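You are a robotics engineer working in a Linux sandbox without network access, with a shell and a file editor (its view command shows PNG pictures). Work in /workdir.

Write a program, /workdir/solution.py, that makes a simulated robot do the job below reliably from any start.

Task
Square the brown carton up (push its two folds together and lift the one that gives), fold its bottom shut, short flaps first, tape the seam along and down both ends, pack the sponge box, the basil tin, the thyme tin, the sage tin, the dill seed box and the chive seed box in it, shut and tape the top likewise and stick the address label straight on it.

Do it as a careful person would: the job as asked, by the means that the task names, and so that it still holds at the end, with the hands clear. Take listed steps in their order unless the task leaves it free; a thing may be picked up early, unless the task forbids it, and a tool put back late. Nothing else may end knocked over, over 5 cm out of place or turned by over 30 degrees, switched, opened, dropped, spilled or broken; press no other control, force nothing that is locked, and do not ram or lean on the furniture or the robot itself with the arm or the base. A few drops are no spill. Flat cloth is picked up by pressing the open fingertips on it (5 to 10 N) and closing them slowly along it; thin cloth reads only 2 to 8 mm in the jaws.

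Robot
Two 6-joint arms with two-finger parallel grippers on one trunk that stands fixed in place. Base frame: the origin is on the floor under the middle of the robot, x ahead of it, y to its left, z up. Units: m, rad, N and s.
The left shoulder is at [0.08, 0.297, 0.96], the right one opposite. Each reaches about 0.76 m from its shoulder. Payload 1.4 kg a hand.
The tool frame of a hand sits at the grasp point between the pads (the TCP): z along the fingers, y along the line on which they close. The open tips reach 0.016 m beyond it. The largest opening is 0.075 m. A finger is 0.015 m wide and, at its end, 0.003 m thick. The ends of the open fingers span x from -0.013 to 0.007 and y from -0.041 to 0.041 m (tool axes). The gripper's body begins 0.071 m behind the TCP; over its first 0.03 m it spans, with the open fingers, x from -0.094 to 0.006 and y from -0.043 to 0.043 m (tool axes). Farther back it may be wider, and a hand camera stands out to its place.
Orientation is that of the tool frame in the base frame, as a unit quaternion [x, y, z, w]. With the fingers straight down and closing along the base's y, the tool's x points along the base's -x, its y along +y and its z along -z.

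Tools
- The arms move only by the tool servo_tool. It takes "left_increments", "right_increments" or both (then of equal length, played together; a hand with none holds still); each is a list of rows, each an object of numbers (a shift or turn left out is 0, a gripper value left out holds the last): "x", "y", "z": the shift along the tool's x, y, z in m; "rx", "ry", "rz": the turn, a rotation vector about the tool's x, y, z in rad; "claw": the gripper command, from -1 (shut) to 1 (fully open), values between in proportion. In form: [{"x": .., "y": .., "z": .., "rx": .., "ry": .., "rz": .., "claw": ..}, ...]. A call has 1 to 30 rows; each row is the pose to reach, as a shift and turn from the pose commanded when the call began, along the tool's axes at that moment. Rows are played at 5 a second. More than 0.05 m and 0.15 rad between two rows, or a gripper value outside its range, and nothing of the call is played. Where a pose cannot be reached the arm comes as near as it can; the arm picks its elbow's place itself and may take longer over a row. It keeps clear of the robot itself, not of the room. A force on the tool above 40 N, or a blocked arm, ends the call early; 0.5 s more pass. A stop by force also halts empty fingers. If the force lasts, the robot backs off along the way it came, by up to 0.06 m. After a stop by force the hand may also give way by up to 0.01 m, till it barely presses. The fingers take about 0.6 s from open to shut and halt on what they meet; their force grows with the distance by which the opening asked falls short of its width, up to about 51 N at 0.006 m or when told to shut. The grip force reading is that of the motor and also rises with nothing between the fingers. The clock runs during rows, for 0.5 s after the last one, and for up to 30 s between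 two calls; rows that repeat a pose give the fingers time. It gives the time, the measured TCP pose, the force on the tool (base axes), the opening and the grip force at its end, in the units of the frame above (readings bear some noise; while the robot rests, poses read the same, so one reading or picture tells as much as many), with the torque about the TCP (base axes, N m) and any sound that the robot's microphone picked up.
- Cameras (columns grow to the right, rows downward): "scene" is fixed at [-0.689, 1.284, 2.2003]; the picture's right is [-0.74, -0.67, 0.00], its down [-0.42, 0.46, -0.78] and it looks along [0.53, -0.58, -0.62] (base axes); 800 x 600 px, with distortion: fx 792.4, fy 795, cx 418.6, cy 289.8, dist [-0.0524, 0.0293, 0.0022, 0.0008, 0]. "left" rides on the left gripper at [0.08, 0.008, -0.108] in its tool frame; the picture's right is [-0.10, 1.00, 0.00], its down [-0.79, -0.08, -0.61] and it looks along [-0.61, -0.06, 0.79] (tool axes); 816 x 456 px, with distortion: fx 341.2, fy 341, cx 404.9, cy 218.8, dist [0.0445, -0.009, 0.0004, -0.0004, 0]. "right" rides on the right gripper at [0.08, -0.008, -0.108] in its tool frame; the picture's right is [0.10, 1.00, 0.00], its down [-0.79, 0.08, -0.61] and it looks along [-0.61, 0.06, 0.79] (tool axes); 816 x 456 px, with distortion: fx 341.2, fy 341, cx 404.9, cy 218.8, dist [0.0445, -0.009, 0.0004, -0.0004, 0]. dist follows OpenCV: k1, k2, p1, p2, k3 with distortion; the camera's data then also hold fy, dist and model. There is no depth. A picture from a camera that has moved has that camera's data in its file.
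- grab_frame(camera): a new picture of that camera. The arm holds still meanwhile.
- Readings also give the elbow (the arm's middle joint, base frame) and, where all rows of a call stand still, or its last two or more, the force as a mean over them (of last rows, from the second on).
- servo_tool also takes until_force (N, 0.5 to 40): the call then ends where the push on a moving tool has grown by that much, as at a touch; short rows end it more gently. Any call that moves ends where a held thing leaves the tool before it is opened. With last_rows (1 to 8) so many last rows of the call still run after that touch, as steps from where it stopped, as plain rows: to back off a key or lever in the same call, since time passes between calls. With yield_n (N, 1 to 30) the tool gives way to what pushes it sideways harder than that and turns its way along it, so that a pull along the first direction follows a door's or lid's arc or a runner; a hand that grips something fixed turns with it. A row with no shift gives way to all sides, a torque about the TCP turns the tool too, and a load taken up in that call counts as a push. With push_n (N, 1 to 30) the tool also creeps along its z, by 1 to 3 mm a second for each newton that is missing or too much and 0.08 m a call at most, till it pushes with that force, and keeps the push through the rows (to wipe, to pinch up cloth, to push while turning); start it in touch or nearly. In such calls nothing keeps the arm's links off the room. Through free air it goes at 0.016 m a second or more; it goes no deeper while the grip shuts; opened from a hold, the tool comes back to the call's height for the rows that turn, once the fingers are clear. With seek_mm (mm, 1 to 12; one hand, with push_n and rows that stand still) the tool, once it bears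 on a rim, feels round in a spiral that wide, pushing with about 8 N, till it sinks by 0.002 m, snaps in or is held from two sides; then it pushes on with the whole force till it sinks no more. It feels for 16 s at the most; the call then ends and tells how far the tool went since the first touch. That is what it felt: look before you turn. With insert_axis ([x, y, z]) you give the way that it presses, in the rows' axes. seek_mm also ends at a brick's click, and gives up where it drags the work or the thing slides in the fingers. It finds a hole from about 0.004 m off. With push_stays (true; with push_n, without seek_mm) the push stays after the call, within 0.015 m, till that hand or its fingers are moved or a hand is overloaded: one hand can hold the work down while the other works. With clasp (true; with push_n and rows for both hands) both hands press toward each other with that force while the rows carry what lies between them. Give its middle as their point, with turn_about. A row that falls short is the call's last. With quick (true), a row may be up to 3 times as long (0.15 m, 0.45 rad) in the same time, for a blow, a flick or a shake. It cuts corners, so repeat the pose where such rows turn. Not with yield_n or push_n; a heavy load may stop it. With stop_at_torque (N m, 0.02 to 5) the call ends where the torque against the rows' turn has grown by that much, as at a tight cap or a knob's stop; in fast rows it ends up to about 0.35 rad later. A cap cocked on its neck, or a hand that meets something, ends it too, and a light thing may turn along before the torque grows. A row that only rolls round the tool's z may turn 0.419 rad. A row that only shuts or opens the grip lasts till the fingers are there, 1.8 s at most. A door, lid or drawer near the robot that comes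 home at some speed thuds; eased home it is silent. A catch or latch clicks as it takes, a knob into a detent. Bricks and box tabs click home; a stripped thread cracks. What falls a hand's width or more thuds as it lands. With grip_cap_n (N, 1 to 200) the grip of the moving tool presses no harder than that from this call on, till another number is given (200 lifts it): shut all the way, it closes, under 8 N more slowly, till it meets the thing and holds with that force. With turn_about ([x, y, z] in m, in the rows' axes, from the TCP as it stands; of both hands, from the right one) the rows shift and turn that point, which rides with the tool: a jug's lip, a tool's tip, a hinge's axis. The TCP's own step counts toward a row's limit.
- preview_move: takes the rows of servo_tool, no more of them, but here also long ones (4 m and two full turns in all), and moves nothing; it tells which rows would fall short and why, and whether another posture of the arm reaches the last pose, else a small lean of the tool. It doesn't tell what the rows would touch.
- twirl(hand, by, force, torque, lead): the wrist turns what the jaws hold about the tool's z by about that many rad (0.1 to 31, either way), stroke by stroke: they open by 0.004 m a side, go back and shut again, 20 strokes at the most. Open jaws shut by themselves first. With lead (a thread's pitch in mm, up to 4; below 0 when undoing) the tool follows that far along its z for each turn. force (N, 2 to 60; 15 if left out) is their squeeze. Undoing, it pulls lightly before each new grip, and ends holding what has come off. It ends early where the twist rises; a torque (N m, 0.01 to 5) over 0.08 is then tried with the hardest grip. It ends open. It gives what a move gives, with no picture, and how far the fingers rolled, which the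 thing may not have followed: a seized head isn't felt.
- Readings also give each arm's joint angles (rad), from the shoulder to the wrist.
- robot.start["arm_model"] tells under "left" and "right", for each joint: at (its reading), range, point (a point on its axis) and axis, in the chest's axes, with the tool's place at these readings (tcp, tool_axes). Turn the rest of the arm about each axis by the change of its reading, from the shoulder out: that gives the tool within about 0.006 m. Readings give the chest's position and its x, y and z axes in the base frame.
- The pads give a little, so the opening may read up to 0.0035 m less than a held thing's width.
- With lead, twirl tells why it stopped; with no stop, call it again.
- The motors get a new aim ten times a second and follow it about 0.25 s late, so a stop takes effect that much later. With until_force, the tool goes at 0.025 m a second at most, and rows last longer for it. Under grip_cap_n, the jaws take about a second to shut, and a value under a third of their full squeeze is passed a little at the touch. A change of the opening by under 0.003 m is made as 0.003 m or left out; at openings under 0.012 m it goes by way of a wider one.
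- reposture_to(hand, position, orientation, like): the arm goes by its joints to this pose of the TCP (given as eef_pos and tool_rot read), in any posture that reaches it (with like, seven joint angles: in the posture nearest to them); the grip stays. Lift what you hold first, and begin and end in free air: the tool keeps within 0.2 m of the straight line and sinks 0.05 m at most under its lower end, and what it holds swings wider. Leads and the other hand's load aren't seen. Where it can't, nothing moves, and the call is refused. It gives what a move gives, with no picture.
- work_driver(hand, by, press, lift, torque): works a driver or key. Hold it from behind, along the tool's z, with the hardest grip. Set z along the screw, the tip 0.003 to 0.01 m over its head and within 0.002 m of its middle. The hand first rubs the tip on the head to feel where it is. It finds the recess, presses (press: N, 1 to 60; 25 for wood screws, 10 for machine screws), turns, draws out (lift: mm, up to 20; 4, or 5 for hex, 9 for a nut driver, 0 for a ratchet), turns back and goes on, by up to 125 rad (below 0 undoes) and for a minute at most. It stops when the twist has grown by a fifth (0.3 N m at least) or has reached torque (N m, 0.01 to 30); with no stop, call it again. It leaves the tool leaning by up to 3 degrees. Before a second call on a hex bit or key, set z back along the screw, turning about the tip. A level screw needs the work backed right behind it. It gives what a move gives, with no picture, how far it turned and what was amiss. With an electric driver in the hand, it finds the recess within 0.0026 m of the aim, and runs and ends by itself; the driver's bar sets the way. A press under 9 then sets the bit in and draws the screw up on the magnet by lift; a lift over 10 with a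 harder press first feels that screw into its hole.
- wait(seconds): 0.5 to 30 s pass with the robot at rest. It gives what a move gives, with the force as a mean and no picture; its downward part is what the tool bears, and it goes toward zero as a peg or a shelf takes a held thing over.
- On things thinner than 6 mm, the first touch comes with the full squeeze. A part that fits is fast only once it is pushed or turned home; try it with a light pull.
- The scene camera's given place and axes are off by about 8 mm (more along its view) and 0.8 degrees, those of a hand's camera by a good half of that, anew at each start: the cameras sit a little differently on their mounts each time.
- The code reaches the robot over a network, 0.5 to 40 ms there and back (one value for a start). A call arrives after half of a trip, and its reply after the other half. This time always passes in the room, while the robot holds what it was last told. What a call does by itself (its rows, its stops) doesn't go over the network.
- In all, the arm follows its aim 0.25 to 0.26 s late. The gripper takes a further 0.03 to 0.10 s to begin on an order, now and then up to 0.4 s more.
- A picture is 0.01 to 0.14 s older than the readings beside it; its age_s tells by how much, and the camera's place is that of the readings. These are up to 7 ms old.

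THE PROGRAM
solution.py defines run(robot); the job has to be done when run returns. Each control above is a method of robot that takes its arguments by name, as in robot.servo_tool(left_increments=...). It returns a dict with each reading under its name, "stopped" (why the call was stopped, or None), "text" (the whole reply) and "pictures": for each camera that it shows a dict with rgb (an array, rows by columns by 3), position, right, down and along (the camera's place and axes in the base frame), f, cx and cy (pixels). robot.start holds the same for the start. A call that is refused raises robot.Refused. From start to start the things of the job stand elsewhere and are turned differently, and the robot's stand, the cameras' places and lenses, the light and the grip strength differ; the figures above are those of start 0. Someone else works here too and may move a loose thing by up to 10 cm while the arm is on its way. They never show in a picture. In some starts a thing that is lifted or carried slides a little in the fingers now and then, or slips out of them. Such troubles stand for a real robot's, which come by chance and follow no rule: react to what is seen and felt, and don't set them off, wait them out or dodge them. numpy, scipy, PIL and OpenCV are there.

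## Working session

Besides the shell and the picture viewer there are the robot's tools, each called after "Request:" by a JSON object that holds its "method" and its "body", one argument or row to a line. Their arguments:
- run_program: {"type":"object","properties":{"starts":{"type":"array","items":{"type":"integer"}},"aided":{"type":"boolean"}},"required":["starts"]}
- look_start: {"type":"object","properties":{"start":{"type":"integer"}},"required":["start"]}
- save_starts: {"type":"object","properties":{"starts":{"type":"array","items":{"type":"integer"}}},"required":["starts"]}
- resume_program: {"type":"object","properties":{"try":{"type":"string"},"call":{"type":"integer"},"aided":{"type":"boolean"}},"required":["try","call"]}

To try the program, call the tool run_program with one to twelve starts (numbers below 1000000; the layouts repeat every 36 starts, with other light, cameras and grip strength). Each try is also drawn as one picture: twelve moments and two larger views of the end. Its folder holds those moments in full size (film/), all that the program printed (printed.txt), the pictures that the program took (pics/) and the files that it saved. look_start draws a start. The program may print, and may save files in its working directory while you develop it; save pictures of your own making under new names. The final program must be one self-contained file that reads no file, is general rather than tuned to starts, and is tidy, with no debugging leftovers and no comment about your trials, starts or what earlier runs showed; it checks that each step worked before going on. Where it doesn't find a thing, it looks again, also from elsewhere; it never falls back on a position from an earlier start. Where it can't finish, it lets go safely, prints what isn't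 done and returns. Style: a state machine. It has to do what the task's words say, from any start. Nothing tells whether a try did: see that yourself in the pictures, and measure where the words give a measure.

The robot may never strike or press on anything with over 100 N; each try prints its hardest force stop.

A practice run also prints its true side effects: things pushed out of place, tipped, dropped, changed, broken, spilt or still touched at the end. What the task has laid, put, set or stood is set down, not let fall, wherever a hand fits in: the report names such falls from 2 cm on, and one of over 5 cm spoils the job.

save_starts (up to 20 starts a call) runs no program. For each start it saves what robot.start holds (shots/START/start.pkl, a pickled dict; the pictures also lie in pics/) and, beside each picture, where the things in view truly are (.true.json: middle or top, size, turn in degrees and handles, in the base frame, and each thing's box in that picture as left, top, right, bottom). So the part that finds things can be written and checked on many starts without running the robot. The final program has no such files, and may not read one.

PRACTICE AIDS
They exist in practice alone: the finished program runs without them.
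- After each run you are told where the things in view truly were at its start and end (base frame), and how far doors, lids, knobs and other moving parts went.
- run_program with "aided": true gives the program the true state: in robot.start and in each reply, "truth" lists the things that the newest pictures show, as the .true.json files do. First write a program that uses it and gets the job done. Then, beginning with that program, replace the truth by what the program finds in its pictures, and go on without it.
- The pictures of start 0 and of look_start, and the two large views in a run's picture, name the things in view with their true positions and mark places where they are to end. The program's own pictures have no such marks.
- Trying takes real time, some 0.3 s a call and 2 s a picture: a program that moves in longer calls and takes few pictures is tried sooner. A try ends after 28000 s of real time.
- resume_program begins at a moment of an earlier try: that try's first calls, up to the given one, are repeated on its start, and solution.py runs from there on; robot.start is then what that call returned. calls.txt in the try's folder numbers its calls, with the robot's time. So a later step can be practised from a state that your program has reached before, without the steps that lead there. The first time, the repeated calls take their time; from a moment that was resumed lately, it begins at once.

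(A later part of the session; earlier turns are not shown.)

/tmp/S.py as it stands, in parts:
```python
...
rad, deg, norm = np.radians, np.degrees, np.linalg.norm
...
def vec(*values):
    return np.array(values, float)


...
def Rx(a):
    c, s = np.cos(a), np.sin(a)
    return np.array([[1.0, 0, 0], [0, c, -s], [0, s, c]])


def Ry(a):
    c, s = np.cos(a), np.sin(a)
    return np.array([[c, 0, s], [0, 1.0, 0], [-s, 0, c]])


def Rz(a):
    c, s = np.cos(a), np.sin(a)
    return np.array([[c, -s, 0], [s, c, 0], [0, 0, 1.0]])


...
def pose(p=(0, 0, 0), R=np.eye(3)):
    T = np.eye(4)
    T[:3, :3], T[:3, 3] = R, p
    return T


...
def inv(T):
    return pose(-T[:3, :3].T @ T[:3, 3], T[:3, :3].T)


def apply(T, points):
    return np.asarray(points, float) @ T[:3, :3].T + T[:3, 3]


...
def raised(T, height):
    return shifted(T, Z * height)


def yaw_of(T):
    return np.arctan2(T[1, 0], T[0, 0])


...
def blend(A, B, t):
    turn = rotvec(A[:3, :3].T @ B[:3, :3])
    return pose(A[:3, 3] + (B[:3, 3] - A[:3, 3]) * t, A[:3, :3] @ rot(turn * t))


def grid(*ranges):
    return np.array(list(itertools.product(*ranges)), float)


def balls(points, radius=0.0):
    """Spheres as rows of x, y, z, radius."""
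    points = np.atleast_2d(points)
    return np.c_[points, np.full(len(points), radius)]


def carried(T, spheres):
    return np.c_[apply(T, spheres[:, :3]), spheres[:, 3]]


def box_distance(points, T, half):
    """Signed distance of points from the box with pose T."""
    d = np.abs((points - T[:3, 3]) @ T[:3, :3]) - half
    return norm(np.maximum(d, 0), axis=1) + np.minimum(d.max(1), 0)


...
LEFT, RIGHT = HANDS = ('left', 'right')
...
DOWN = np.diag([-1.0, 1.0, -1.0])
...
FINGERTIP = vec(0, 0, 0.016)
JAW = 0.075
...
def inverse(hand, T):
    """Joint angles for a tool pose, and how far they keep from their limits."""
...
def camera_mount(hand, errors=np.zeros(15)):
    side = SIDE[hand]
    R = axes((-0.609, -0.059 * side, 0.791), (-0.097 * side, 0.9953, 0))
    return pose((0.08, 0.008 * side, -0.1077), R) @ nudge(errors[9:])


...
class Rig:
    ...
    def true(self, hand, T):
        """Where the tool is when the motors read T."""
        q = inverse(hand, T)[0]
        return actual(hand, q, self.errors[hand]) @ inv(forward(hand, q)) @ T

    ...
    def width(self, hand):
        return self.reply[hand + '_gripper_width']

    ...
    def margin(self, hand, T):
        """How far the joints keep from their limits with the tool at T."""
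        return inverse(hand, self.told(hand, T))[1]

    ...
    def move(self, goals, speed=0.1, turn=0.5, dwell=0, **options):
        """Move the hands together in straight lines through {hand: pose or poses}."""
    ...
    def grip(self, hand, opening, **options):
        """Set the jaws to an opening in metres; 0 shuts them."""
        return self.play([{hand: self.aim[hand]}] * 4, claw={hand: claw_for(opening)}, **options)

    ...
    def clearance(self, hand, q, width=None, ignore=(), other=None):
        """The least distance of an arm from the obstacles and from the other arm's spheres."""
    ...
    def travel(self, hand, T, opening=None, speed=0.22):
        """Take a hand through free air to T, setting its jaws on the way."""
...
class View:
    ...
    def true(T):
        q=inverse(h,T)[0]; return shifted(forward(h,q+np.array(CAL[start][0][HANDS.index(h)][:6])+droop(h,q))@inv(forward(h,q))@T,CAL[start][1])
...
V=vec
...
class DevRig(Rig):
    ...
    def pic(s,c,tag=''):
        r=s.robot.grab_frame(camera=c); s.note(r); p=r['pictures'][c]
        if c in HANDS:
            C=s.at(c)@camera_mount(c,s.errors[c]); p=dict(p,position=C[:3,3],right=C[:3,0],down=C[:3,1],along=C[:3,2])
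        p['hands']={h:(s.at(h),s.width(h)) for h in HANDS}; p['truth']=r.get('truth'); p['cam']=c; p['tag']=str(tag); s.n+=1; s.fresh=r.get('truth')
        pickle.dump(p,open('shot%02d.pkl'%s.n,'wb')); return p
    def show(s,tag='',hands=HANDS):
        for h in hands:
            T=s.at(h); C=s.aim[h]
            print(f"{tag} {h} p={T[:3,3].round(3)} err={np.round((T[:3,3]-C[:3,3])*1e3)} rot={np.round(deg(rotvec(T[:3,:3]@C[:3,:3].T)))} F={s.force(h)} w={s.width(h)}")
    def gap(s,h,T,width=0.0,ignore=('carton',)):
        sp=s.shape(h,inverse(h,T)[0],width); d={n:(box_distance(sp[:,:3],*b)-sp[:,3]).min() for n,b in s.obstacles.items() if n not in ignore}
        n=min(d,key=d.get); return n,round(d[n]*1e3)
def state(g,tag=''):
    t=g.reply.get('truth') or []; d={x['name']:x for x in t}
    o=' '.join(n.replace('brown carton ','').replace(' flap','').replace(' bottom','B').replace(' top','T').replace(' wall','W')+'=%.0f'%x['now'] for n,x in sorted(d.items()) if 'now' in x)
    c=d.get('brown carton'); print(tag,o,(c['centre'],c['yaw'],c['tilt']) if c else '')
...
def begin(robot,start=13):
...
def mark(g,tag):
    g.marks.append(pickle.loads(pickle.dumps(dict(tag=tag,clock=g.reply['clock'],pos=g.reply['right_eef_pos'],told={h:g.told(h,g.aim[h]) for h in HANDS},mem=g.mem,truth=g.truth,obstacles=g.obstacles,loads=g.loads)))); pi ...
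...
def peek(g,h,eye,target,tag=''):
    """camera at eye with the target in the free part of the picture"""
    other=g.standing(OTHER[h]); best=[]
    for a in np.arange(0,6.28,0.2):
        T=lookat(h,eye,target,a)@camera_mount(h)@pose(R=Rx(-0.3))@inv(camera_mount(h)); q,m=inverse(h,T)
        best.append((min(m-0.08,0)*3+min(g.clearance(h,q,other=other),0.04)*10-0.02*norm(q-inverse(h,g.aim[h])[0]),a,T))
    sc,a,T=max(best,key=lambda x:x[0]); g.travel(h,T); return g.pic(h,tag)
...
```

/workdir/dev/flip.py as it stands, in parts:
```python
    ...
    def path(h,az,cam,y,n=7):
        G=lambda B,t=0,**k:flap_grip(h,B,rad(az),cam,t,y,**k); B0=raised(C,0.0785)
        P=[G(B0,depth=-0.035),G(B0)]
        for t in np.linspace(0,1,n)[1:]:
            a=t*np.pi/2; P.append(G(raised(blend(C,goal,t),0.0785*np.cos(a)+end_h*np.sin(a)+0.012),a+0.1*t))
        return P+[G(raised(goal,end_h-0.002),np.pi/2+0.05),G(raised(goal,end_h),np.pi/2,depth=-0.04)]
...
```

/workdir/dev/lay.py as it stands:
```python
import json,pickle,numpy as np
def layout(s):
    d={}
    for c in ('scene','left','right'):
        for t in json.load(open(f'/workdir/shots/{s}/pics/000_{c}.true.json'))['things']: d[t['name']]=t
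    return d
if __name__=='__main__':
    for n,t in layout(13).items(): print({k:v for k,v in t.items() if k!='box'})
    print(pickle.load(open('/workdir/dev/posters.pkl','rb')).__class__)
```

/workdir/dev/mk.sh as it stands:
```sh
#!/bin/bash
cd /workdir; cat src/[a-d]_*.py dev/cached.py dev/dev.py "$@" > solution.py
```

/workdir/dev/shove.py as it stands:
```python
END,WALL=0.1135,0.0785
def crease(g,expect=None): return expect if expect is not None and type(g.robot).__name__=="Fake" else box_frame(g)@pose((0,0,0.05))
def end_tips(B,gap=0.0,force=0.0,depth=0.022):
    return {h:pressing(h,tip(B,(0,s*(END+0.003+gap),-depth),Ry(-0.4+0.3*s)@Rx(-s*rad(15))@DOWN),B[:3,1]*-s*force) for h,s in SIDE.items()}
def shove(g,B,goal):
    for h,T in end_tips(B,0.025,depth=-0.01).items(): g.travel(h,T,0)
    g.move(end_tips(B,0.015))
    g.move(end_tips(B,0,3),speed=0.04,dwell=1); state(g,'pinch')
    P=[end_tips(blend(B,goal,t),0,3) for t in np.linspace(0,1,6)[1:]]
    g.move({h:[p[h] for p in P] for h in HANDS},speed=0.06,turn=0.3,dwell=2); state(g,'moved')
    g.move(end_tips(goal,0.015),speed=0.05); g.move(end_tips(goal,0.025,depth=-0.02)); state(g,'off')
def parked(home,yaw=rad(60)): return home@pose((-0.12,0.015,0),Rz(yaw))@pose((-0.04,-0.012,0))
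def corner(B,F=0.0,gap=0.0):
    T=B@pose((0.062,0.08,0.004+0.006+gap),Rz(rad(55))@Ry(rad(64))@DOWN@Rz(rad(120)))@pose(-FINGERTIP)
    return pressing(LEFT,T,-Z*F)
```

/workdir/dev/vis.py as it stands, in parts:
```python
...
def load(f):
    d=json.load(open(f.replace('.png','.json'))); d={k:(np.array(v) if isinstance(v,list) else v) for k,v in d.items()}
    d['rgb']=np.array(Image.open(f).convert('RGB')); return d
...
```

View /workdir/start0/pics/000_scene.png

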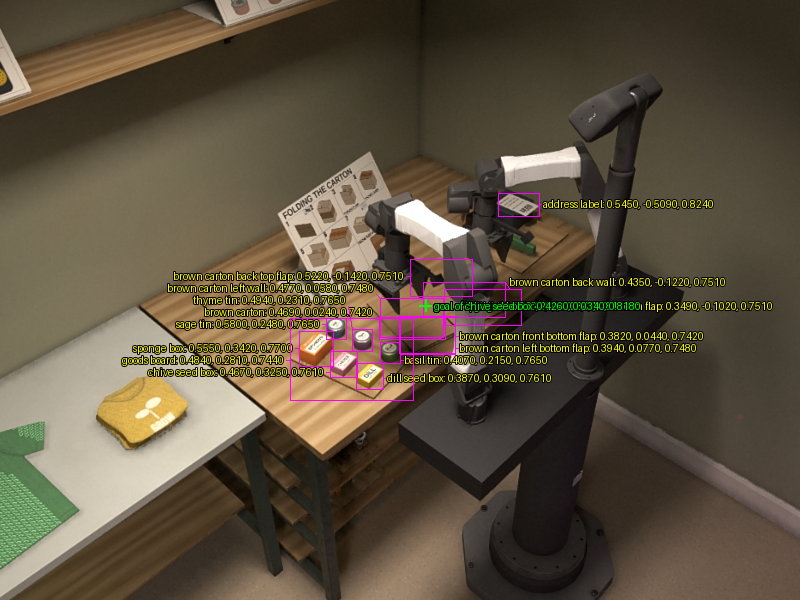

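```bash
cd /workdir; python dev/lay.py; cat dev/poster2.py | head -30; ls pics runs/065_start13 | head -50; tail -30 runs/065_start13/printed.txt
```

```text
{'name': 'brown carton', 'centre': [0.397, 0.074, 0.742], 'size': [0.22, 0.101, 0.004], 'yaw': -80.0, 'tilt': 0, 'foot_top_z': [0.74, 0.743]}
{'name': 'sponge box', 'centre': [0.458, 0.271, 0.77], 'size': [0.08, 0.052, 0.042], 'yaw': 175.0, 'tilt': 0, 'foot_top_z': [0.749, 0.791]}
{'name': 'brown carton inside', 'top': [0.353, 0.067, 0.818], 'size': [0.208, 0.138], 'yaw': -80.0}
{'name': 'basil tin', 'centre': [0.385, 0.453, 0.765], 'size': [0.05, 0.05, 0.032], 'yaw': 164.0, 'tilt': 0, 'foot_top_z': [0.749, 0.781]}
{'name': 'thyme tin', 'centre': [0.373, 0.366, 0.765], 'size': [0.05, 0.05, 0.032], 'yaw': 172.0, 'tilt': 0, 'foot_top_z': [0.749, 0.781]}
{'name': 'sage tin', 'centre': [0.361, 0.279, 0.765], 'size': [0.05, 0.05, 0.032], 'yaw': -180.0, 'tilt': 0, 'foot_top_z': [0.749, 0.781]}
{'name': 'dill seed box', 'centre': [0.482, 0.442, 0.761], 'size': [0.06, 0.042, 0.024], 'yaw': 169.0, 'tilt': 0, 'foot_top_z': [0.749, 0.773]}
{'name': 'chive seed box', 'centre': [0.471, 0.36, 0.761], 'size': [0.06, 0.042, 0.024], 'yaw': 172.0, 'tilt': 0, 'foot_top_z': [0.749, 0.773]}
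{'name': 'address label', 'centre': [0.402, -0.449, 0.824], 'size': [0.076, 0.114, 0.0], 'yaw': -90.0, 'tilt': 0, 'foot_top_z': [0.823, 0.825]}
{'name': 'brown carton front bottom flap', 'centre': [0.309, 0.059, 0.742], 'handles': [[0.274, 0.089, 0.742]], 'moves': 'turns', 'axis': [-0.17, 0.99, 0.0], 'pivot': [0.347, 0.066, 0.742], 'now': 0.0, 'shut_open': [90.0, 0.0]}
{'name': 'brown carton left bottom flap', 'centre': [0.307, 0.094, 0.748], 'handles': [[0.282, 0.066, 0.749]], 'moves': 'turns', 'axis': [0.17, -0.99, 0.03], 'pivot': [0.345, 0.101, 0.748], 'now': 0.0, 'shut_open': [90.0, 0.0]}
{'name': 'brown carton back bottom flap', 'centre': [0.334, -0.089, 0.751], 'handles': [[0.311, -0.129, 0.751]], 'moves': 'turns', 'axis': [0.17, -0.99, 0.0], 'pivot': [0.372, -0.082, 0.751], 'now': 0.0, 'shut_open': [90.0, 0.0]}
{'name': 'goods board', 'centre': [0.423, 0.359, 0.744], 'size': [0.19, 0.27, 0.009], 'yaw': 172.0, 'tilt': 0, 'foot_top_z': [0.74, 0.749]}
{'name': 'brown carton left wall', 'centre': [0.391, 0.109, 0.748], 'moves': 'turns', 'axis': [-0.99, -0.17, 0.0], 'pivot': [0.403, 0.035, 0.749], 'now': 2.0, 'shut_open': [90.0, 0.0]}
{'name': 'brown carton back wall', 'centre': [0.422, -0.074, 0.751], 'moves': 'turns', 'axis': [-0.99, -0.17, 0.0], 'pivot': [0.44, -0.182, 0.749], 'now': 178.0, 'shut_open': [90.0, 0.0]}
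{'name': 'brown carton left top flap', 'centre': [0.474, 0.123, 0.748], 'handles': [[0.504, 0.128, 0.748]], 'moves': 'turns', 'axis': [-0.17, 0.99, -0.03], 'pivot': [0.437, 0.117, 0.748], 'now': 0.0, 'shut_open': [90.0, 0.0]}
<class 'dict'>
import sys; sys.path.insert(0,'/workdir')
from solution import *
import json
T,a,b,O,A,Bv=pickle.load(open('dev/poster.pkl','rb')); sift=cv2.SIFT_create(contrastThreshold=0.02)
m=np.zeros(T.shape[:2],'uint8'); m[72:498,96:693]=1; K=[];D=[]
for sx,sy in ((1,1),(0.5,1),(1,0.5),(0.35,1)):
    g=cv2.resize(cv2.cvtColor(T,cv2.COLOR_RGB2GRAY),None,fx=sx,fy=sy,interpolation=cv2.INTER_AREA); k,d=sift.detectAndCompute(g,cv2.resize(m,g.shape[::-1]))
    K+=[((x.pt[0]/sx-394)*0.0007,(499-x.pt[1]/sy)*0.0007) for x in k]; D.append(d)
K=np.array(K); D=np.concatenate(D); out={}
for n in range(20):
    s=pickle.load(open(f'shots/{n}/start.pkl','rb')); obs=[]
    for c,p in s['pictures'].items():
        v=View(p); k,d=sift.detectAndCompute(cv2.resize(cv2.cvtColor(v.rgb,cv2.COLOR_RGB2GRAY),None,fx=2,fy=2),None)
        if d is None: continue
        ms=[x[0] for x in cv2.BFMatcher().knnMatch(d,D,2) if x[0].distance<0.85*x[1].distance]
        if len(ms)<10: continue
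        uv=np.array([k[x.queryIdx].pt for x in ms])/2; ab=K[[x.trainIdx for x in ms]]; Hm,ok=cv2.findHomography(ab*1000,uv,cv2.RANSAC,2.5)
        if ok is not None and ok.sum()>=15 and np.ptp(uv[ok.ravel()>0],axis=0).min()>25: obs.append((v,uv[ok.ravel()>0],ab[ok.ravel()>0]))
    def res(x): return np.concatenate([(v.project(apply(pose((x[0],x[1],0.74),Rz(x[2])@Ry(rad(30))),np.c_[0*ab[:,0],-ab[:,0],ab[:,1]]))-uv).ravel() for v,uv,ab in obs])
    tr={}
    for f in glob.glob(f'shots/{n}/pics/*.true.json'):
        j=json.load(open(f)); tr.update({t['name']:t for t in (j if isinstance(j,list) else j.get('things',[]))})
    txt=' '.join(f"{k[:9]}=({tr[k]['centre'][0]:.2f},{tr[k]['centre'][1]:.2f},{tr[k]['yaw']:.0f})" for k in ('brown carton','goods board','tape board','green tape gun','address label') if k in tr)
    if obs:
        r=least_squares(res,(0.65,0.05,0),loss='soft_l1'); out[n]=r.x; print(n,f'poster=({r.x[0]:.2f},{r.x[1]:.2f},{deg(r.x[2]):.0f})',txt)
    else: print(n,'-',txt)
pickle.dump(out,open('dev/posters.pkl','wb'))
pics:

runs/065_start13:
calls.txt
film
film.png
marks.pkl
pics
printed.txt
shot01.pkl
shot02.pkl
shot03.pkl
shot04.pkl
shot05.pkl
shot06.pkl
solution.py
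wall2 [119.3   5.3 -11. ] 52.5 [ 6.8 -0.5  0.7] box [ -4.  76. -53.] -40.0 90 [90, 1, 93, 90, 90, 0, 87] []
down [118.3   3.7 -64.1] 52.5 [ 3.8  0.9 -0.7] box [ -6.  74. -53.] -39.0 90 [90, 93, 90, 90, 0, 87] []
MARK down 255.6
40 [117.    1.5 -65.6] 41.1 [ 6.7 -2.5 -4.4] box [ -6.  74. -53.] -39.0 90 [90, 93, 90, 90, 0, 87] []
33 [119.4  -4.8 -56.9] 34.1 [ 7.4 -1.  -3. ] box [ -7.  73. -53.] -39.0 90 [90, 93, 90, 90, 0, 87] []
away [172.5   0.2 -42.1] 35.7 [-1.7  2.1 -7.2] box [ -7.  73. -52.] -39.0 90 [90, 93, 90, 90, 0, 87] []
MARK cut 262.0
pinch backB=90 frontB=90 leftB=90 leftW=87 rightB=91 rightT=-0 rightW=87 ([0.433, -0.033, 0.866], -31.0, 90)
moved backB=90 frontB=90 leftB=90 leftW=87 rightB=91 rightT=-0 rightW=87 ([0.37, -0.008, 0.867], -88.0, 90)
off backB=90 frontB=90 leftB=90 leftW=87 rightB=91 rightT=-0 rightW=87 ([0.369, -0.008, 0.866], -88.0, 90)
[ 0.445  -0.0023  0.916 ] 2.0
MARK back 315.8
[[(('stand', 72), np.float64(0.31)), (('gun', 20), np.float64(0.34))], [(('poster', 30), np.float64(0.4)), (('stand', 68), np.float64(0.38))]]
clasp [0.376, -0.005, 0.866] -88.0 90 [0.816, 0.917] [array([382., 106., 873.]), array([ 401., -117.,  870.])]
0.35 [0.388, -0.005, 0.892] -87.0 100 [0.842, 0.942] [array([395., 107., 895.]), array([ 415., -116.,  892.])]
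0.7 [0.401, -0.004, 0.921] -87.0 115 [0.874, 0.967] [array([410., 108., 918.]), array([ 427., -115.,  916.])]
1 [0.412, -0.003, 0.95] -87.0 142 [0.916, 0.983] [array([419., 108., 939.]), array([ 437., -115.,  937.])]
low [0.439, -0.002, 0.93] -86.0 150 [0.903, 0.957] [array([438., 108., 897.]), array([ 454., -115.,  894.])]
down [0.455, -0.002, 0.913] -87.0 178 [0.907, 0.919] [array([438., 108., 879.]), array([ 453., -114.,  875.])]
off [0.458, 0.0, 0.895] -84.0 180 [0.894, 0.897] [array([437., 131., 873.]), array([ 453., -137.,  873.])]
MARK lying 335.7
[[(('table', 73), np.float64(0.68)), (('gun', 32), np.float64(0.72))], [(('poster', 37), np.float64(0.58)), (('gun', 70), np.float64(0.56))]]
clasp [0.46, 0.003, 0.895] -85.0 180 [0.893, 0.897] [array([397., 106., 824.]), array([ 411., -115.,  823.])]
0.35 [0.479, 0.005, 0.902] -85.0 168 [0.89, 0.914] [array([404., 108., 843.]), array([ 418., -115.,  843.])]
0.7 [0.496, 0.006, 0.903] -85.0 154 [0.878, 0.929] [array([408., 108., 864.]), array([ 424., -115.,  862.])]
1 [0.496, 0.005, 0.836] -87.0 97 [0.78, 0.892] [array([412., 108., 881.]), array([ 428., -114.,  879.])]
low [0.499, 0.004, 0.809] -88.0 95 [0.754, 0.864] [array([418., 108., 856.]), array([ 432., -114.,  856.])]
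down [0.495, 0.003, 0.792] -89.0 90 [0.742, 0.843] [array([419., 109., 839.]), array([ 432., -112.,  842.])]
off [0.495, 0.002, 0.792] -89.0 90 [0.742, 0.843] [array([416., 132., 837.]), array([ 433., -136.,  837.])]
MARK upright 354.4
```

```bash
cd /workdir; cp solution.py /tmp/S.py; cat > dev/packsearch.py <<'E'
import sys; sys.path[:0]=['/tmp','/workdir/dev']
from S import *
from scipy.optimize import differential_evolution
def hand(width):
    steps=np.linspace(0,1,13)[:,None]
    edges=[vec(x0,side*(width/2+y0),0.016)*(1-steps)+vec(x1,side*(width/2+y1),-0.056)*steps for side in (-1,1) for x0,x1 in ((0.007,0.007),(0,-0.02),(-0.004,-0.045),(-0.01,-0.07),(-0.014,-0.096)) for y0,y1 in ((0,0),(0.003,0.028))]
    slide=0.045+0.28*width
    plate=grid(np.linspace(-0.094,0.006,5),np.linspace(-slide,slide,7),(-0.06,-0.086))
    cam=apply(camera_mount(LEFT),grid((-0.021,0.021),(-0.021,0.021),(0.002,-0.023)))
    return np.r_[balls(np.concatenate(edges)),balls(plate),balls(grid([-0.044],[0],(-0.11,-0.13,-0.15,-0.17,-0.19)),0.032),balls(cam)]
SIZE=dict(sponge=V(0.08,0.052,0.042),tin=V(0.05,0.05,0.032),seed=V(0.06,0.042,0.024))
def item_pts(k):
    s=SIZE[k]/2
    if k=='tin': return np.array([(0.025*np.cos(a),0.025*np.sin(a),z) for a in np.arange(0,6.28,0.4) for z in (-s[2],s[2])])
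    return grid((-s[0],0,s[0]),(-s[1],s[1]),(-s[2],s[2]))
def walls(sp):
    p,r=sp[:,:3],sp[:,3]; inside=np.minimum(0.075-abs(p[:,0]),0.11-abs(p[:,1]))
    return (np.where(p[:,2]<0.17,inside,np.hypot(np.maximum(inside,0),p[:,2]-0.17))-r).min()
def others(sp,placed):
    d=[1]
    for k,c in placed:
        if k=='tin':
            a=np.c_[norm(sp[:,:2]-c[:2],axis=1)-0.025,abs(sp[:,2]-c[2])-0.016]; d.append((norm(np.maximum(a,0),axis=1)+np.minimum(a.max(1),0)-sp[:,3]).min())
        else: d.append((box_distance(sp[:,:3],pose(c,Rz(np.pi/2)),SIZE[k]/2)-sp[:,3]).min())
    return min(d)
def config(k,c,x,flip,drop=0.004):
    """x: yaw, phi(grasp), item pitch, item roll, offset"""
    I=pose(c,Rz(np.pi/2*flip+x[0])@Rx(x[3])@Ry(-x[2])); pts=item_pts(k); I=raised(I,c[2]-SIZE[k][2]/2+drop-apply(I,pts)[:,2].min())
    G=pose((-x[4],0,SIZE[k][2]/2-0.016),Ry(-x[1])@np.diag([1.,-1,-1]))@pose(-FINGERTIP)
    return I,I@G,pts
def score(k,c,x,flip,placed,detail=False):
    I,T,pts=config(k,c,x,flip); sp=carried(T,hand(SIZE[k][1]+0.008)); it=balls(apply(I,pts))
    d=(walls(sp),others(sp,placed)+0.002,walls(it)+0.004,others(it[it[:,2]>c[2]-SIZE[k][2]/2+0.006],placed)+0.005,sp[:,2].min()+0.004)
    return np.round(V(*d)*1e3) if detail else -min(d)+0.002*norm(x[:4])
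def best(k,c,flip,placed):
    off={'tin':0.006,'seed':0.015,'sponge':0.02}[k]
    r=differential_evolution(lambda x:score(k,V(*c),x,flip,placed),[(-0.35,0.35),(-0.1,0.45),(-0.2,0.25),(-0.45,0.45),(-off,off)],maxiter=25,popsize=8,seed=0,polish=False)
    print(k,c,flip,'yaw,phi,pitch,roll',deg(r.x[:4]).round(),'off',round(r.x[4]*1e3),score(k,V(*c),r.x,flip,placed,True)); return r.x
if __name__=='__main__':
    for c in ((0,0),(0,0.03),(0,0.06),(0,0.075),(0,-0.03),(0.04,-0.03),(0.04,0),(0.04,0.03),(0.04,0.06),(0.04,0.075)): best('tin',(*c,0.016),1,[])
    print()
    P=[]
    for k,c,f in (('sponge',(-0.04,0.005,0.021),1),('tin',(0.04,0.075,0.016),1),('tin',(0.04,0.02,0.016),1),('tin',(0.04,-0.035,0.016),1),('seed',(-0.04,0.005,0.054),1),('seed',(0.04,0.0,0.044),1)):
        best(k,c,f,P); P.append((k,V(*c)))
    for c in ((-0.04,-0.07),(0,-0.08),(-0.02,-0.075)): best('seed',(*c,0.012),-1,P[:4])
    for c in ((-0.03,0.078),): best('seed',(*c,0.012),1,P[:4])
E
time python dev/packsearch.py
```

```text
tin (0, 0, 0.016) 1 yaw,phi,pitch,roll [-0.  4.  4. -0.] off -6 [   9. 1002.   54. 1005.   24.]
tin (0, 0.03, 0.016) 1 yaw,phi,pitch,roll [-0. 12.  4. -1.] off 4 [  13. 1002.   54. 1005.   21.]
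tin (0, 0.06, 0.016) 1 yaw,phi,pitch,roll [-0. 13. 11. -0.] off 6 [  13. 1002.   26. 1005.   21.]
tin (0, 0.075, 0.016) 1 yaw,phi,pitch,roll [ 1. 18. 12.  0.] off 6 [  10. 1002.   11. 1005.   20.]
tin (0, -0.03, 0.016) 1 yaw,phi,pitch,roll [-0. -3. -6. -2.] off -6 [   2. 1002.   54. 1005.   24.]
tin (0.04, -0.03, 0.016) 1 yaw,phi,pitch,roll [  0.  -2.  -8. -24.] off -6 [   2. 1002.   10. 1005.   18.]
tin (0.04, 0, 0.016) 1 yaw,phi,pitch,roll [ -3.   1.   6. -26.] off -2 [   6. 1002.   10. 1005.   18.]
tin (0.04, 0.03, 0.016) 1 yaw,phi,pitch,roll [ -7.  11.   7. -23.] off 6 [   6. 1002.   10. 1005.   16.]
tin (0.04, 0.06, 0.016) 1 yaw,phi,pitch,roll [-10.  24.   2. -20.] off 6 [   6. 1002.   10. 1005.   15.]
tin (0.04, 0.075, 0.016) 1 yaw,phi,pitch,roll [-11.  23.   9. -18.] off 6 [   6. 1002.   10. 1005.   14.]

sponge (-0.04, 0.005, 0.021) 1 yaw,phi,pitch,roll [ 3.  0.  8. 23.] off -4 [   7. 1002.    7. 1005.   33.]
tin (0.04, 0.075, 0.016) 1 yaw,phi,pitch,roll [ -3.  22.   4. -22.] off 4 [-5. -5. 10. 38. 14.]
tin (0.04, 0.02, 0.016) 1 yaw,phi,pitch,roll [ -2.   3.   7. -20.] off 5 [ 2.  2. 10.  9. 18.]
tin (0.04, -0.035, 0.016) 1 yaw,phi,pitch,roll [  0.  -4. -10. -21.] off -4 [ 2.  4. 10. 13. 19.]
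seed (-0.04, 0.005, 0.054) 1 yaw,phi,pitch,roll [ 2.  7. -2. 26.] off 4 [ 8. 10. 13. 11. 54.]
seed (0.04, 0.0, 0.044) 1 yaw,phi,pitch,roll [ -1.  -5.  12. -26.] off -15 [ 9. 13. 13. 15. 51.]
seed (-0.04, -0.07, 0.012) -1 yaw,phi,pitch,roll [ -5.  15.  13. -25.] off -1 [-2. -2. 11.  7. 13.]
seed (0, -0.08, 0.012) -1 yaw,phi,pitch,roll [ 19.  20.   6. -22.] off -5 [-5. -6. -3. 10. 10.]
seed (-0.02, -0.075, 0.012) -1 yaw,phi,pitch,roll [  6.   9.  14. -21.] off 8 [-1. -1.  5. 15. 12.]
seed (-0.03, 0.078, 0.012) 1 yaw,phi,pitch,roll [-2. 12. 12. 25.] off 10 [-3. -3.  3.  7. 11.]
real	0m11.160s
user	0m11.201s
sys	0m0.072s
```

```bash
cd /workdir; python - <<'E'
import pickle,numpy as np,json
from PIL import Image
T=pickle.load(open('dev/poster.pkl','rb'))[0]
im=Image.fromarray(T[72:498,96:693]).resize((1194,852),Image.LANCZOS); im.save('/tmp/p.png')
ims=[]
for s in range(20):
    for c in ('scene','right','left'):
        for t in json.load(open(f'shots/{s}/pics/000_{c}.true.json'))['things']:
            if t['name']=='address label':
                b=t['box']; ims.append(((b[2]-b[0])*(b[3]-b[1]),s,c,b))
ims.sort(reverse=True); W=Image.new('RGB',(1200,600))
for i,(a,s,c,b) in enumerate(ims[:8]):
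    im=Image.open(f'shots/{s}/pics/000_{c}.png'); cx,cy=(b[0]+b[2])/2,(b[1]+b[3])/2; r=max(b[2]-b[0],b[3]-b[1])*1.0
    W.paste(im.crop((int(cx-r),int(cy-r*0.8),int(cx+r),int(cy+r*1.2))).resize((300,300),Image.LANCZOS),(i%4*300,i//4*300)); print(s,c,b)
W.save('/tmp/m.png')
E
```

```text
Traceback (most recent call last):
  File "<stdin>", line 10, in <module>
KeyError: 'box'
```

View /tmp/p.png

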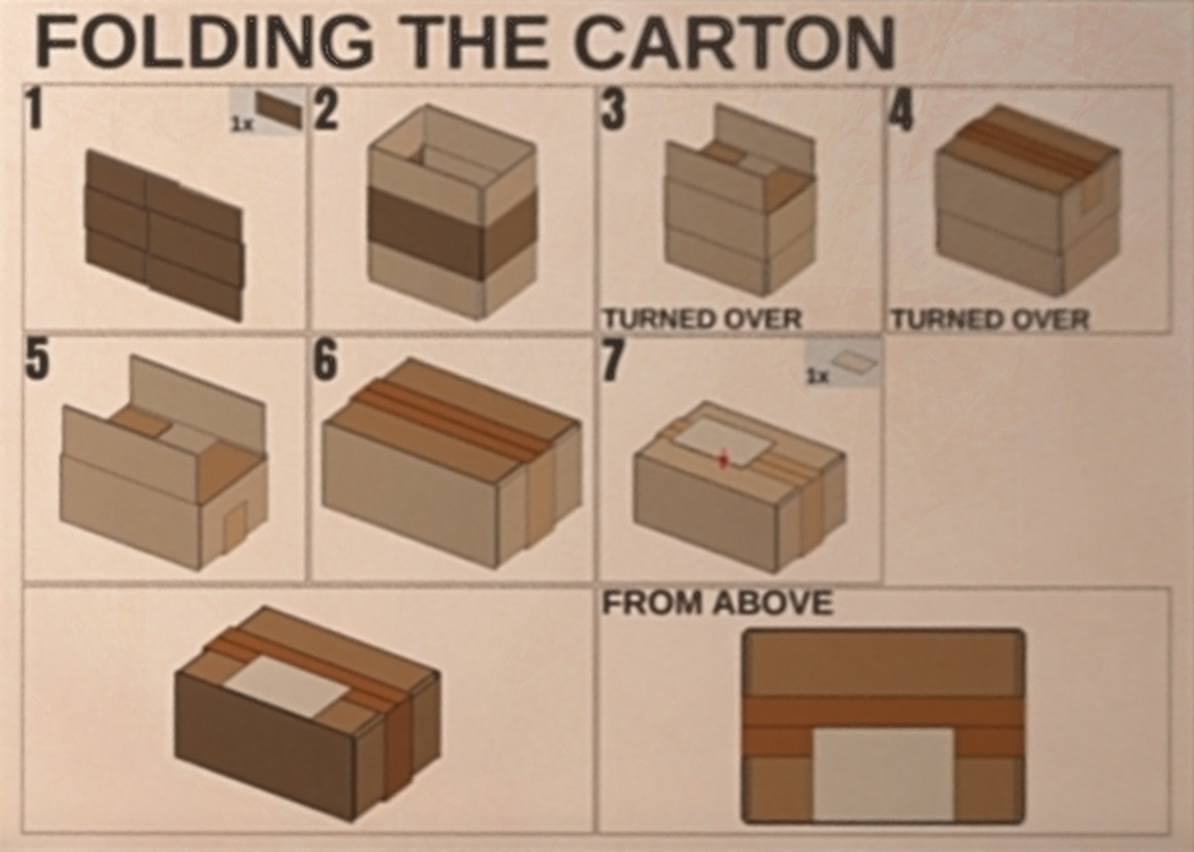

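View /tmp/m.png

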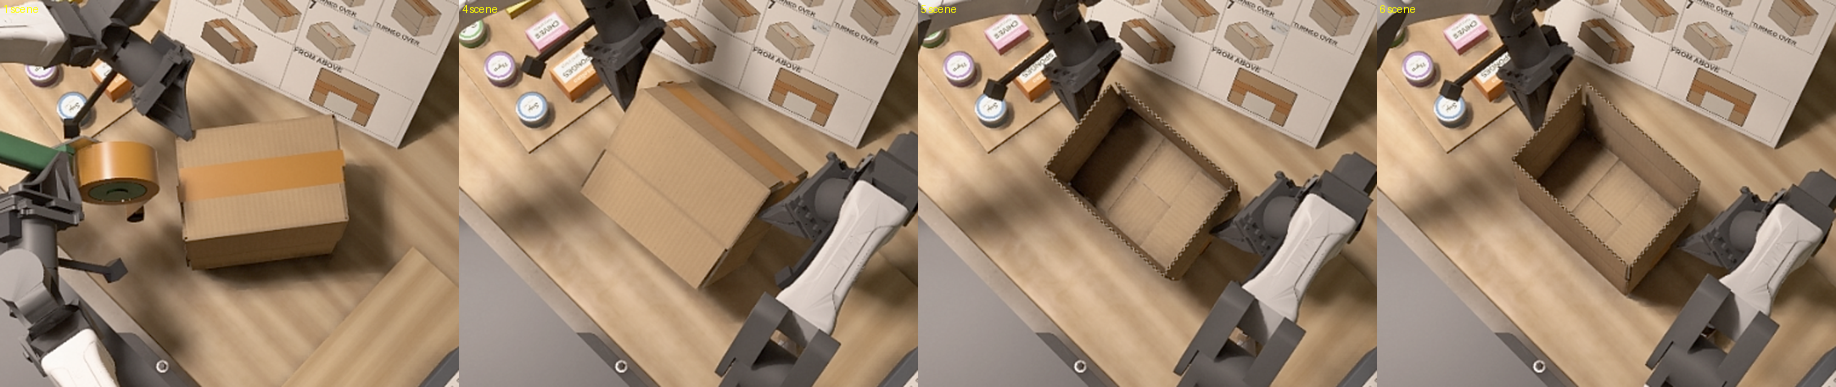

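```bash
cd /workdir; python - <<'E'
import pickle,numpy as np,json
from PIL import Image
ims=[]
for s in range(20):
    for c in ('scene','right','left'):
        for t in json.load(open(f'shots/{s}/pics/000_{c}.true.json'))['things']:
            if t['name']=='address label':
                b=[v for k,v in t.items() if 'box' in k or 'pix' in k][0]; ims.append(((b[2]-b[0])*(b[3]-b[1]),s,c,b))
ims.sort(reverse=True); W=Image.new('RGB',(1200,600))
for i,(a,s,c,b) in enumerate(ims[:8]):
    im=Image.open(f'shots/{s}/pics/000_{c}.png'); cx,cy=(b[0]+b[2])/2,(b[1]+b[3])/2; r=max(b[2]-b[0],b[3]-b[1])*0.9
    W.paste(im.crop((int(cx-r),int(cy-r*0.8),int(cx+r),int(cy+r*1.2))).resize((300,300),Image.LANCZOS),(i%4*300,i//4*300)); print(s,c,b)
W.save('/tmp/m.png')
E
```

```text
Traceback (most recent call last):
  File "<stdin>", line 8, in <module>
IndexError: list index out of range
```

View /tmp/m.png

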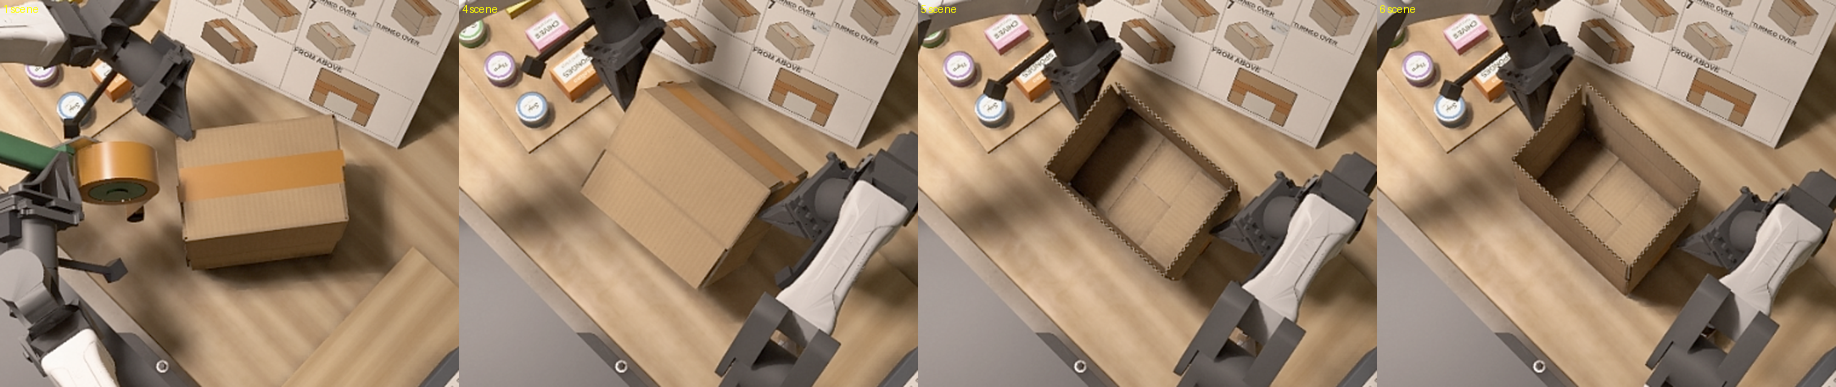

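```bash
cd /workdir; cat > dev/pack.py <<'E'
WARES={'sponge box':(V(0.08,0.052,0.042),(-0.042,0.0,0.0,0.0)),'basil tin':(V(0.05,0.05,0.032),(0.042,0.035,0.035,0.0)),'thyme tin':(V(0.05,0.05,0.032),(0.042,-0.018,0.03,0.0)),
       'sage tin':(V(0.05,0.05,0.032),(0.042,-0.023,-0.023,0.0)),'dill seed box':(V(0.06,0.042,0.024),(-0.038,0.003,0.003,0.042)),'chive seed box':(V(0.06,0.042,0.024),(0.038,0.003,0.003,0.032))}
def lean_at(y): return rad(6)+6.5*y
def ware_grip(size,lean): return pose((0,0,size[2]/2-0.016),Ry(-lean)@np.diag([1.,-1,-1]))@pose(-FINGERTIP)
def stowed(F,size,lean,x,y,base):
    R=Rz(np.pi/2)@Rx(-9*x)@Ry(lean-lean_at(y))
    return F@pose((x,y,base+abs(R[2])@size/2),R)@ware_grip(size,lean)
def pack_path(F,size,slot):
    x,y0,y1,base=slot; lean=lean_at((y0+y1)/2); over=max(0.048,base+0.01)
    return lean,[stowed(F,size,lean,*p) for p in ((0,0.02,0.19),(0,0.02,over+0.012),(x,y0,over),(x,y0,base+0.002),(x,y1,base+0.002))]
def pack(g,B,name):
    size,slot=WARES[name]; F=pose((*B[:2,3],0.748),B[:3,:3]); lean,P=pack_path(F,size,slot); t=g.truth[name]; g.obstacles.pop(name,None)
    I=pose(t['centre'],Rz(rad(t['yaw']))); turns=np.arange(0,6.28,np.pi/4 if 'tin' in name else np.pi)
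    def worth(T): q,m=inverse(LEFT,T); return min(m,0.3)+5*min(g.clearance(LEFT,q,size[1]+0.02,ignore=('table','goods board')),0.015)-0.02*abs(q[5]-inverse(LEFT,P[0])[0][5])
    T=max((I@pose(R=Rz(a))@ware_grip(size,lean) for a in turns),key=worth); print(name,[round(g.margin(LEFT,p),2) for p in [T]+P],g.gap(LEFT,T,size[1]+0.02,('table','goods board')))
    g.travel(LEFT,raised(T,0.06),min(JAW,size[1]+0.022)); g.move({LEFT:T},speed=0.06,dwell=1); g.grip(LEFT,0,grip_cap_n=15); print('  grip',g.width(LEFT),g.reply['left_grasp_force'])
    g.loads[LEFT]=carried(inv(ware_grip(size,lean)),balls([0,0,0],0.035)); g.move({LEFT:raised(T,0.06)})
    g.travel(LEFT,P[0]); g.move({LEFT:P[1]},speed=0.08); state(g,'in'); g.move({LEFT:P[2:]},speed=0.04,dwell=1); state(g,'down'); g.show('',[LEFT])
    w=g.truth[name]; print('  held',(apply(inv(F),w['centre'])*1e3).round(),w['tilt'],w['foot_top_z'])
    g.grip(LEFT,size[1]+0.008); g.loads[LEFT]=np.zeros((0,4))
    g.move({LEFT:[raised(P[-1],0.03),P[1]]},speed=0.05); g.move({LEFT:raised(P[0],-0.01)}); g.pic('scene'); state(g,'out')
    print('  ',[(n[:5],(apply(inv(F),g.truth[n]['centre'])*1e3).round().tolist(),g.truth[n]['tilt']) for n in WARES if abs(apply(inv(F),g.truth[n]['centre'])[1])<0.15])
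def upright_frame(g):
    c=g.truth['brown carton']; B=pose(c['centre'],Rz(rad(c['yaw']+90)))@pose((-0.0762,0.003,0)); B[2,3]=0.843; return B
E
cat > dev/e23.py <<'E'
def run(robot):
    g=begin(robot); B=upright_frame(g); print(B[:3,3],deg(yaw_of(B))); home=pose((0.407,-0.313,0.778))
    g.obstacles['carton']=(raised(B,-0.014),V(0.08,0.115,0.089))
    g.move({h:raised(g.aim[h],0.03) for h in HANDS})
    L=pose((0.402,-0.449,0.824))
    peek(g,RIGHT,(0.27,-0.42,0.93),L[:3,3]-0.03*X,'label'); peek(g,RIGHT,(0.25,-0.52,0.86),L[:3,3]-0.03*X,'label'); peek(g,RIGHT,(0.31,-0.16,1.08),B[:3,3],'box')
    g.travel(RIGHT,pose((0.33,-0.3,0.98),DOWN))
    for n in WARES:
        pack(g,B,n)
        if type(robot).__name__!='Fake': B=upright_frame(g)
    mark(g,'packed'); peek(g,LEFT,apply(B,(-0.03,0.03,0.2)),B[:3,3]-0.09*Z,'in')
E
dev/mk.sh dev/flip1.py dev/fold.py dev/gun2.py dev/tape.py dev/shove.py dev/turn.py dev/pack.py dev/e23.py; python dev/fake.py 065_start13 upright 2>&1 | grep -v '^in\|^down\|^out\|held\|grip\|left p\|\[\]' | tail -20
python - <<'E'
import sys; sys.path[:0]=['/workdir/dev']
import packsearch as ps, solution as S, numpy as np
P=[]
for n,(size,slot) in S.WARES.items():
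    lean,path=S.pack_path(np.eye(4),size,slot); o=[]
    for a,b in zip(path,path[1:]):
        sp=[S.carried(S.blend(a,b,t),ps.hand(size[1]+0.004)) for t in np.linspace(0,1,8)]; o.append((round(min(ps.walls(s) for s in sp)*1e3),round(min(ps.others(s,P) for s in sp)*1e3)))
    print(n,o); k='tin' if 'tin' in n else 'seed' if 'seed' in n else 'sponge'; P.append((k,np.array([slot[0],{'basil tin':0.08}.get(n,slot[2]),slot[3]+size[2]/2])))
E
```

```text
  limit left -0.4
thyme tin [np.float64(0.67), np.float64(-0.42), np.float64(-0.09), np.float64(0.53), np.float64(0.61), np.float64(0.36)] ('sage tin', 14)
  limit left -0.09
  limit left -0.09
  limit left -0.4
sage tin [np.float64(0.97), np.float64(-0.43), np.float64(-0.11), np.float64(0.56), np.float64(0.64), np.float64(0.64)] ('carton', 51)
  limit left -0.11
  limit left -0.11
  limit left -0.41
dill seed box [np.float64(0.16), np.float64(-0.4), np.float64(-0.06), np.float64(-0.31), np.float64(-0.3), np.float64(-0.3)] ('chive seed box', 19)
  limit left -0.06
  limit left -0.3
  limit left -0.31
  limit left -0.39
chive seed box [np.float64(0.39), np.float64(-0.4), np.float64(-0.04), np.float64(0.41), np.float64(0.43), np.float64(0.43)] ('poster', -6)
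  limit left -0.04
  limit left -0.04
  limit left -0.39
MARK packed 526.9000000000002
clock 530.0000000000002 cpu 4.140597105026245
sponge box [(14, 1000), (3, 1000), (3, 1000), (3, 1000)]
basil tin [(15, 33), (-8, 25), (-8, 0), (-8, 0)]
thyme tin [(15, 33), (-3, 28), (-3, 7), (-6, 2)]
sage tin [(15, 37), (-6, 29), (-6, 6), (-6, 6)]
dill seed box [(15, 30), (3, 14), (3, 6), (3, 6)]
chive seed box [(15, 2), (3, 0), (3, 7), (3, 7)]
```

```bash
cd /workdir; cp solution.py /tmp/S.py; python - <<'E'
import sys; sys.path[:0]=['/workdir/dev']
import packsearch as ps
from S import *
def st(F,size,x,y,base,lean,roll,flip):
    R=Rz(flip*np.pi/2)@Rx(-roll*flip); return F@pose((x,flip*y,base+0.018),R)@ware_grip(size,lean)
s=V(0.05,0.05,0.032)
for flip in (1,-1):
  for bx,by in ((0.40,-0.04),(0.40,0.08),(0.5,-0.04),(0.5,0.08)):
    row=[]
    for yaw in (-30,-15,0,15,30,50):
        F=pose((bx,by,0.748),Rz(rad(yaw)))
        m=[inverse(LEFT,st(F,s,*p,flip))[1] for p in ((0,0.03,0.19,0,0),(0,0.02,0.06,0.2,0),(0.04,0.035,0,0.33,0.4),(-0.04,0,0,0.1,-0.4),(-0.038,0,0.042,0.1,-0.38),(-0.028,0,0.042,0.1,-0.2))]
        row.append(' '.join('%3d'%(100*np.clip(x,-0.99,0.99)) for x in m))
    print(flip,bx,by,' | '.join(row))
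for name in ('basil tin','sage tin'):
    size,slot=WARES[name]; T=pack_path(np.eye(4),size,slot)[1][-1]; sp=carried(T,ps.hand(0.054)); d=np.c_[0.075-abs(sp[:,0])-sp[:,3],0.11-abs(sp[:,1])-sp[:,3]]; d[sp[:,2]>0.17]=1
    for k in (0,1): i=d[:,k].argmin(); print(name,k,d[i,k].round(3),sp[i].round(3),ps.hand(0.054)[i].round(3))
E
```

```text
1 0.4 -0.04 -29  16  69 -27 -33  -7 | -28  -2  41 -33 -35 -19 | -28 -15  15 -38 -41 -20 | -28 -23  -7 -37 -41 -26 | -28 -29 -26 -31 -35 -27 | -28 -31 -43 -15 -21 -22
1 0.4 0.08  10  56  71  22  13  38 |   9  46  98  17   8  32 |   8  38  89  16   7  29 |   7  30  68  18   8  27 |   7  24  47  25  14  28 |   6  20  24  39  28  32
1 0.5 -0.04 -80 -47   8 -92 -93 -64 | -83 -64 -18 -99 -99 -78 | -86 -80 -45 -99 -99 -90 | -88 -92 -71 -99 -99 -97 | -89 -99 -92 -99 -99 -99 | -90 -99 -99 -97 -99 -99
1 0.5 0.08 -28  28  56 -26 -33   4 | -28  10  64 -32 -34 -19 | -27 -11  37 -42 -45 -19 | -29 -20  10 -48 -51 -29 | -31 -31 -13 -49 -52 -36 | -32 -40 -39 -41 -45 -38
-1 0.4 -0.04 -29  34  36  -5 -14  21 | -30   7  10  12   5   9 | -30 -21 -15 -13 -13 -18 | -54 -49 -42 -41 -42 -47 | -81 -78 -69 -72 -73 -77 | -99 -98 -99 -99 -99 -97
-1 0.4 0.08  10  58  60  25  16  40 |  11  31  33  34  24  33 |  -5   3   7  10  10   6 | -32 -24 -19 -15 -16 -21 | -59 -54 -46 -45 -45 -51 | -95 -93 -86 -87 -87 -93
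-1 0.5 -0.04 -76 -27  33 -75 -77 -46 | -73  -9  21 -56 -58 -28 | -70  -8  -4 -34 -36  -9 | -68 -36 -29 -29 -30 -34 | -68 -65 -56 -59 -59 -64 | -99 -99 -94 -99 -99 -99
-1 0.5 0.08 -28  20  68 -27 -33  -4 | -28  39  42 -25 -32  12 | -29  13  15   2  -7  15 | -29 -14  -9  -7  -7 -12 | -48 -43 -35 -35 -36 -41 | -84 -82 -72 -76 -76 -81
basil tin 0 -0.008 [ 0.083 -0.079  0.087  0.   ] [-0.094  0.06  -0.06   0.   ]
basil tin 1 0.011 [-0.026  0.099  0.17   0.   ] [ 0.113 -0.01  -0.113  0.   ]
sage tin 0 0.005 [ 0.07  -0.016  0.037  0.   ] [0.007 0.03  0.016 0.   ]
sage tin 1 -0.006 [-0.011 -0.116  0.087  0.   ] [-0.096 -0.027 -0.056  0.   ]
```

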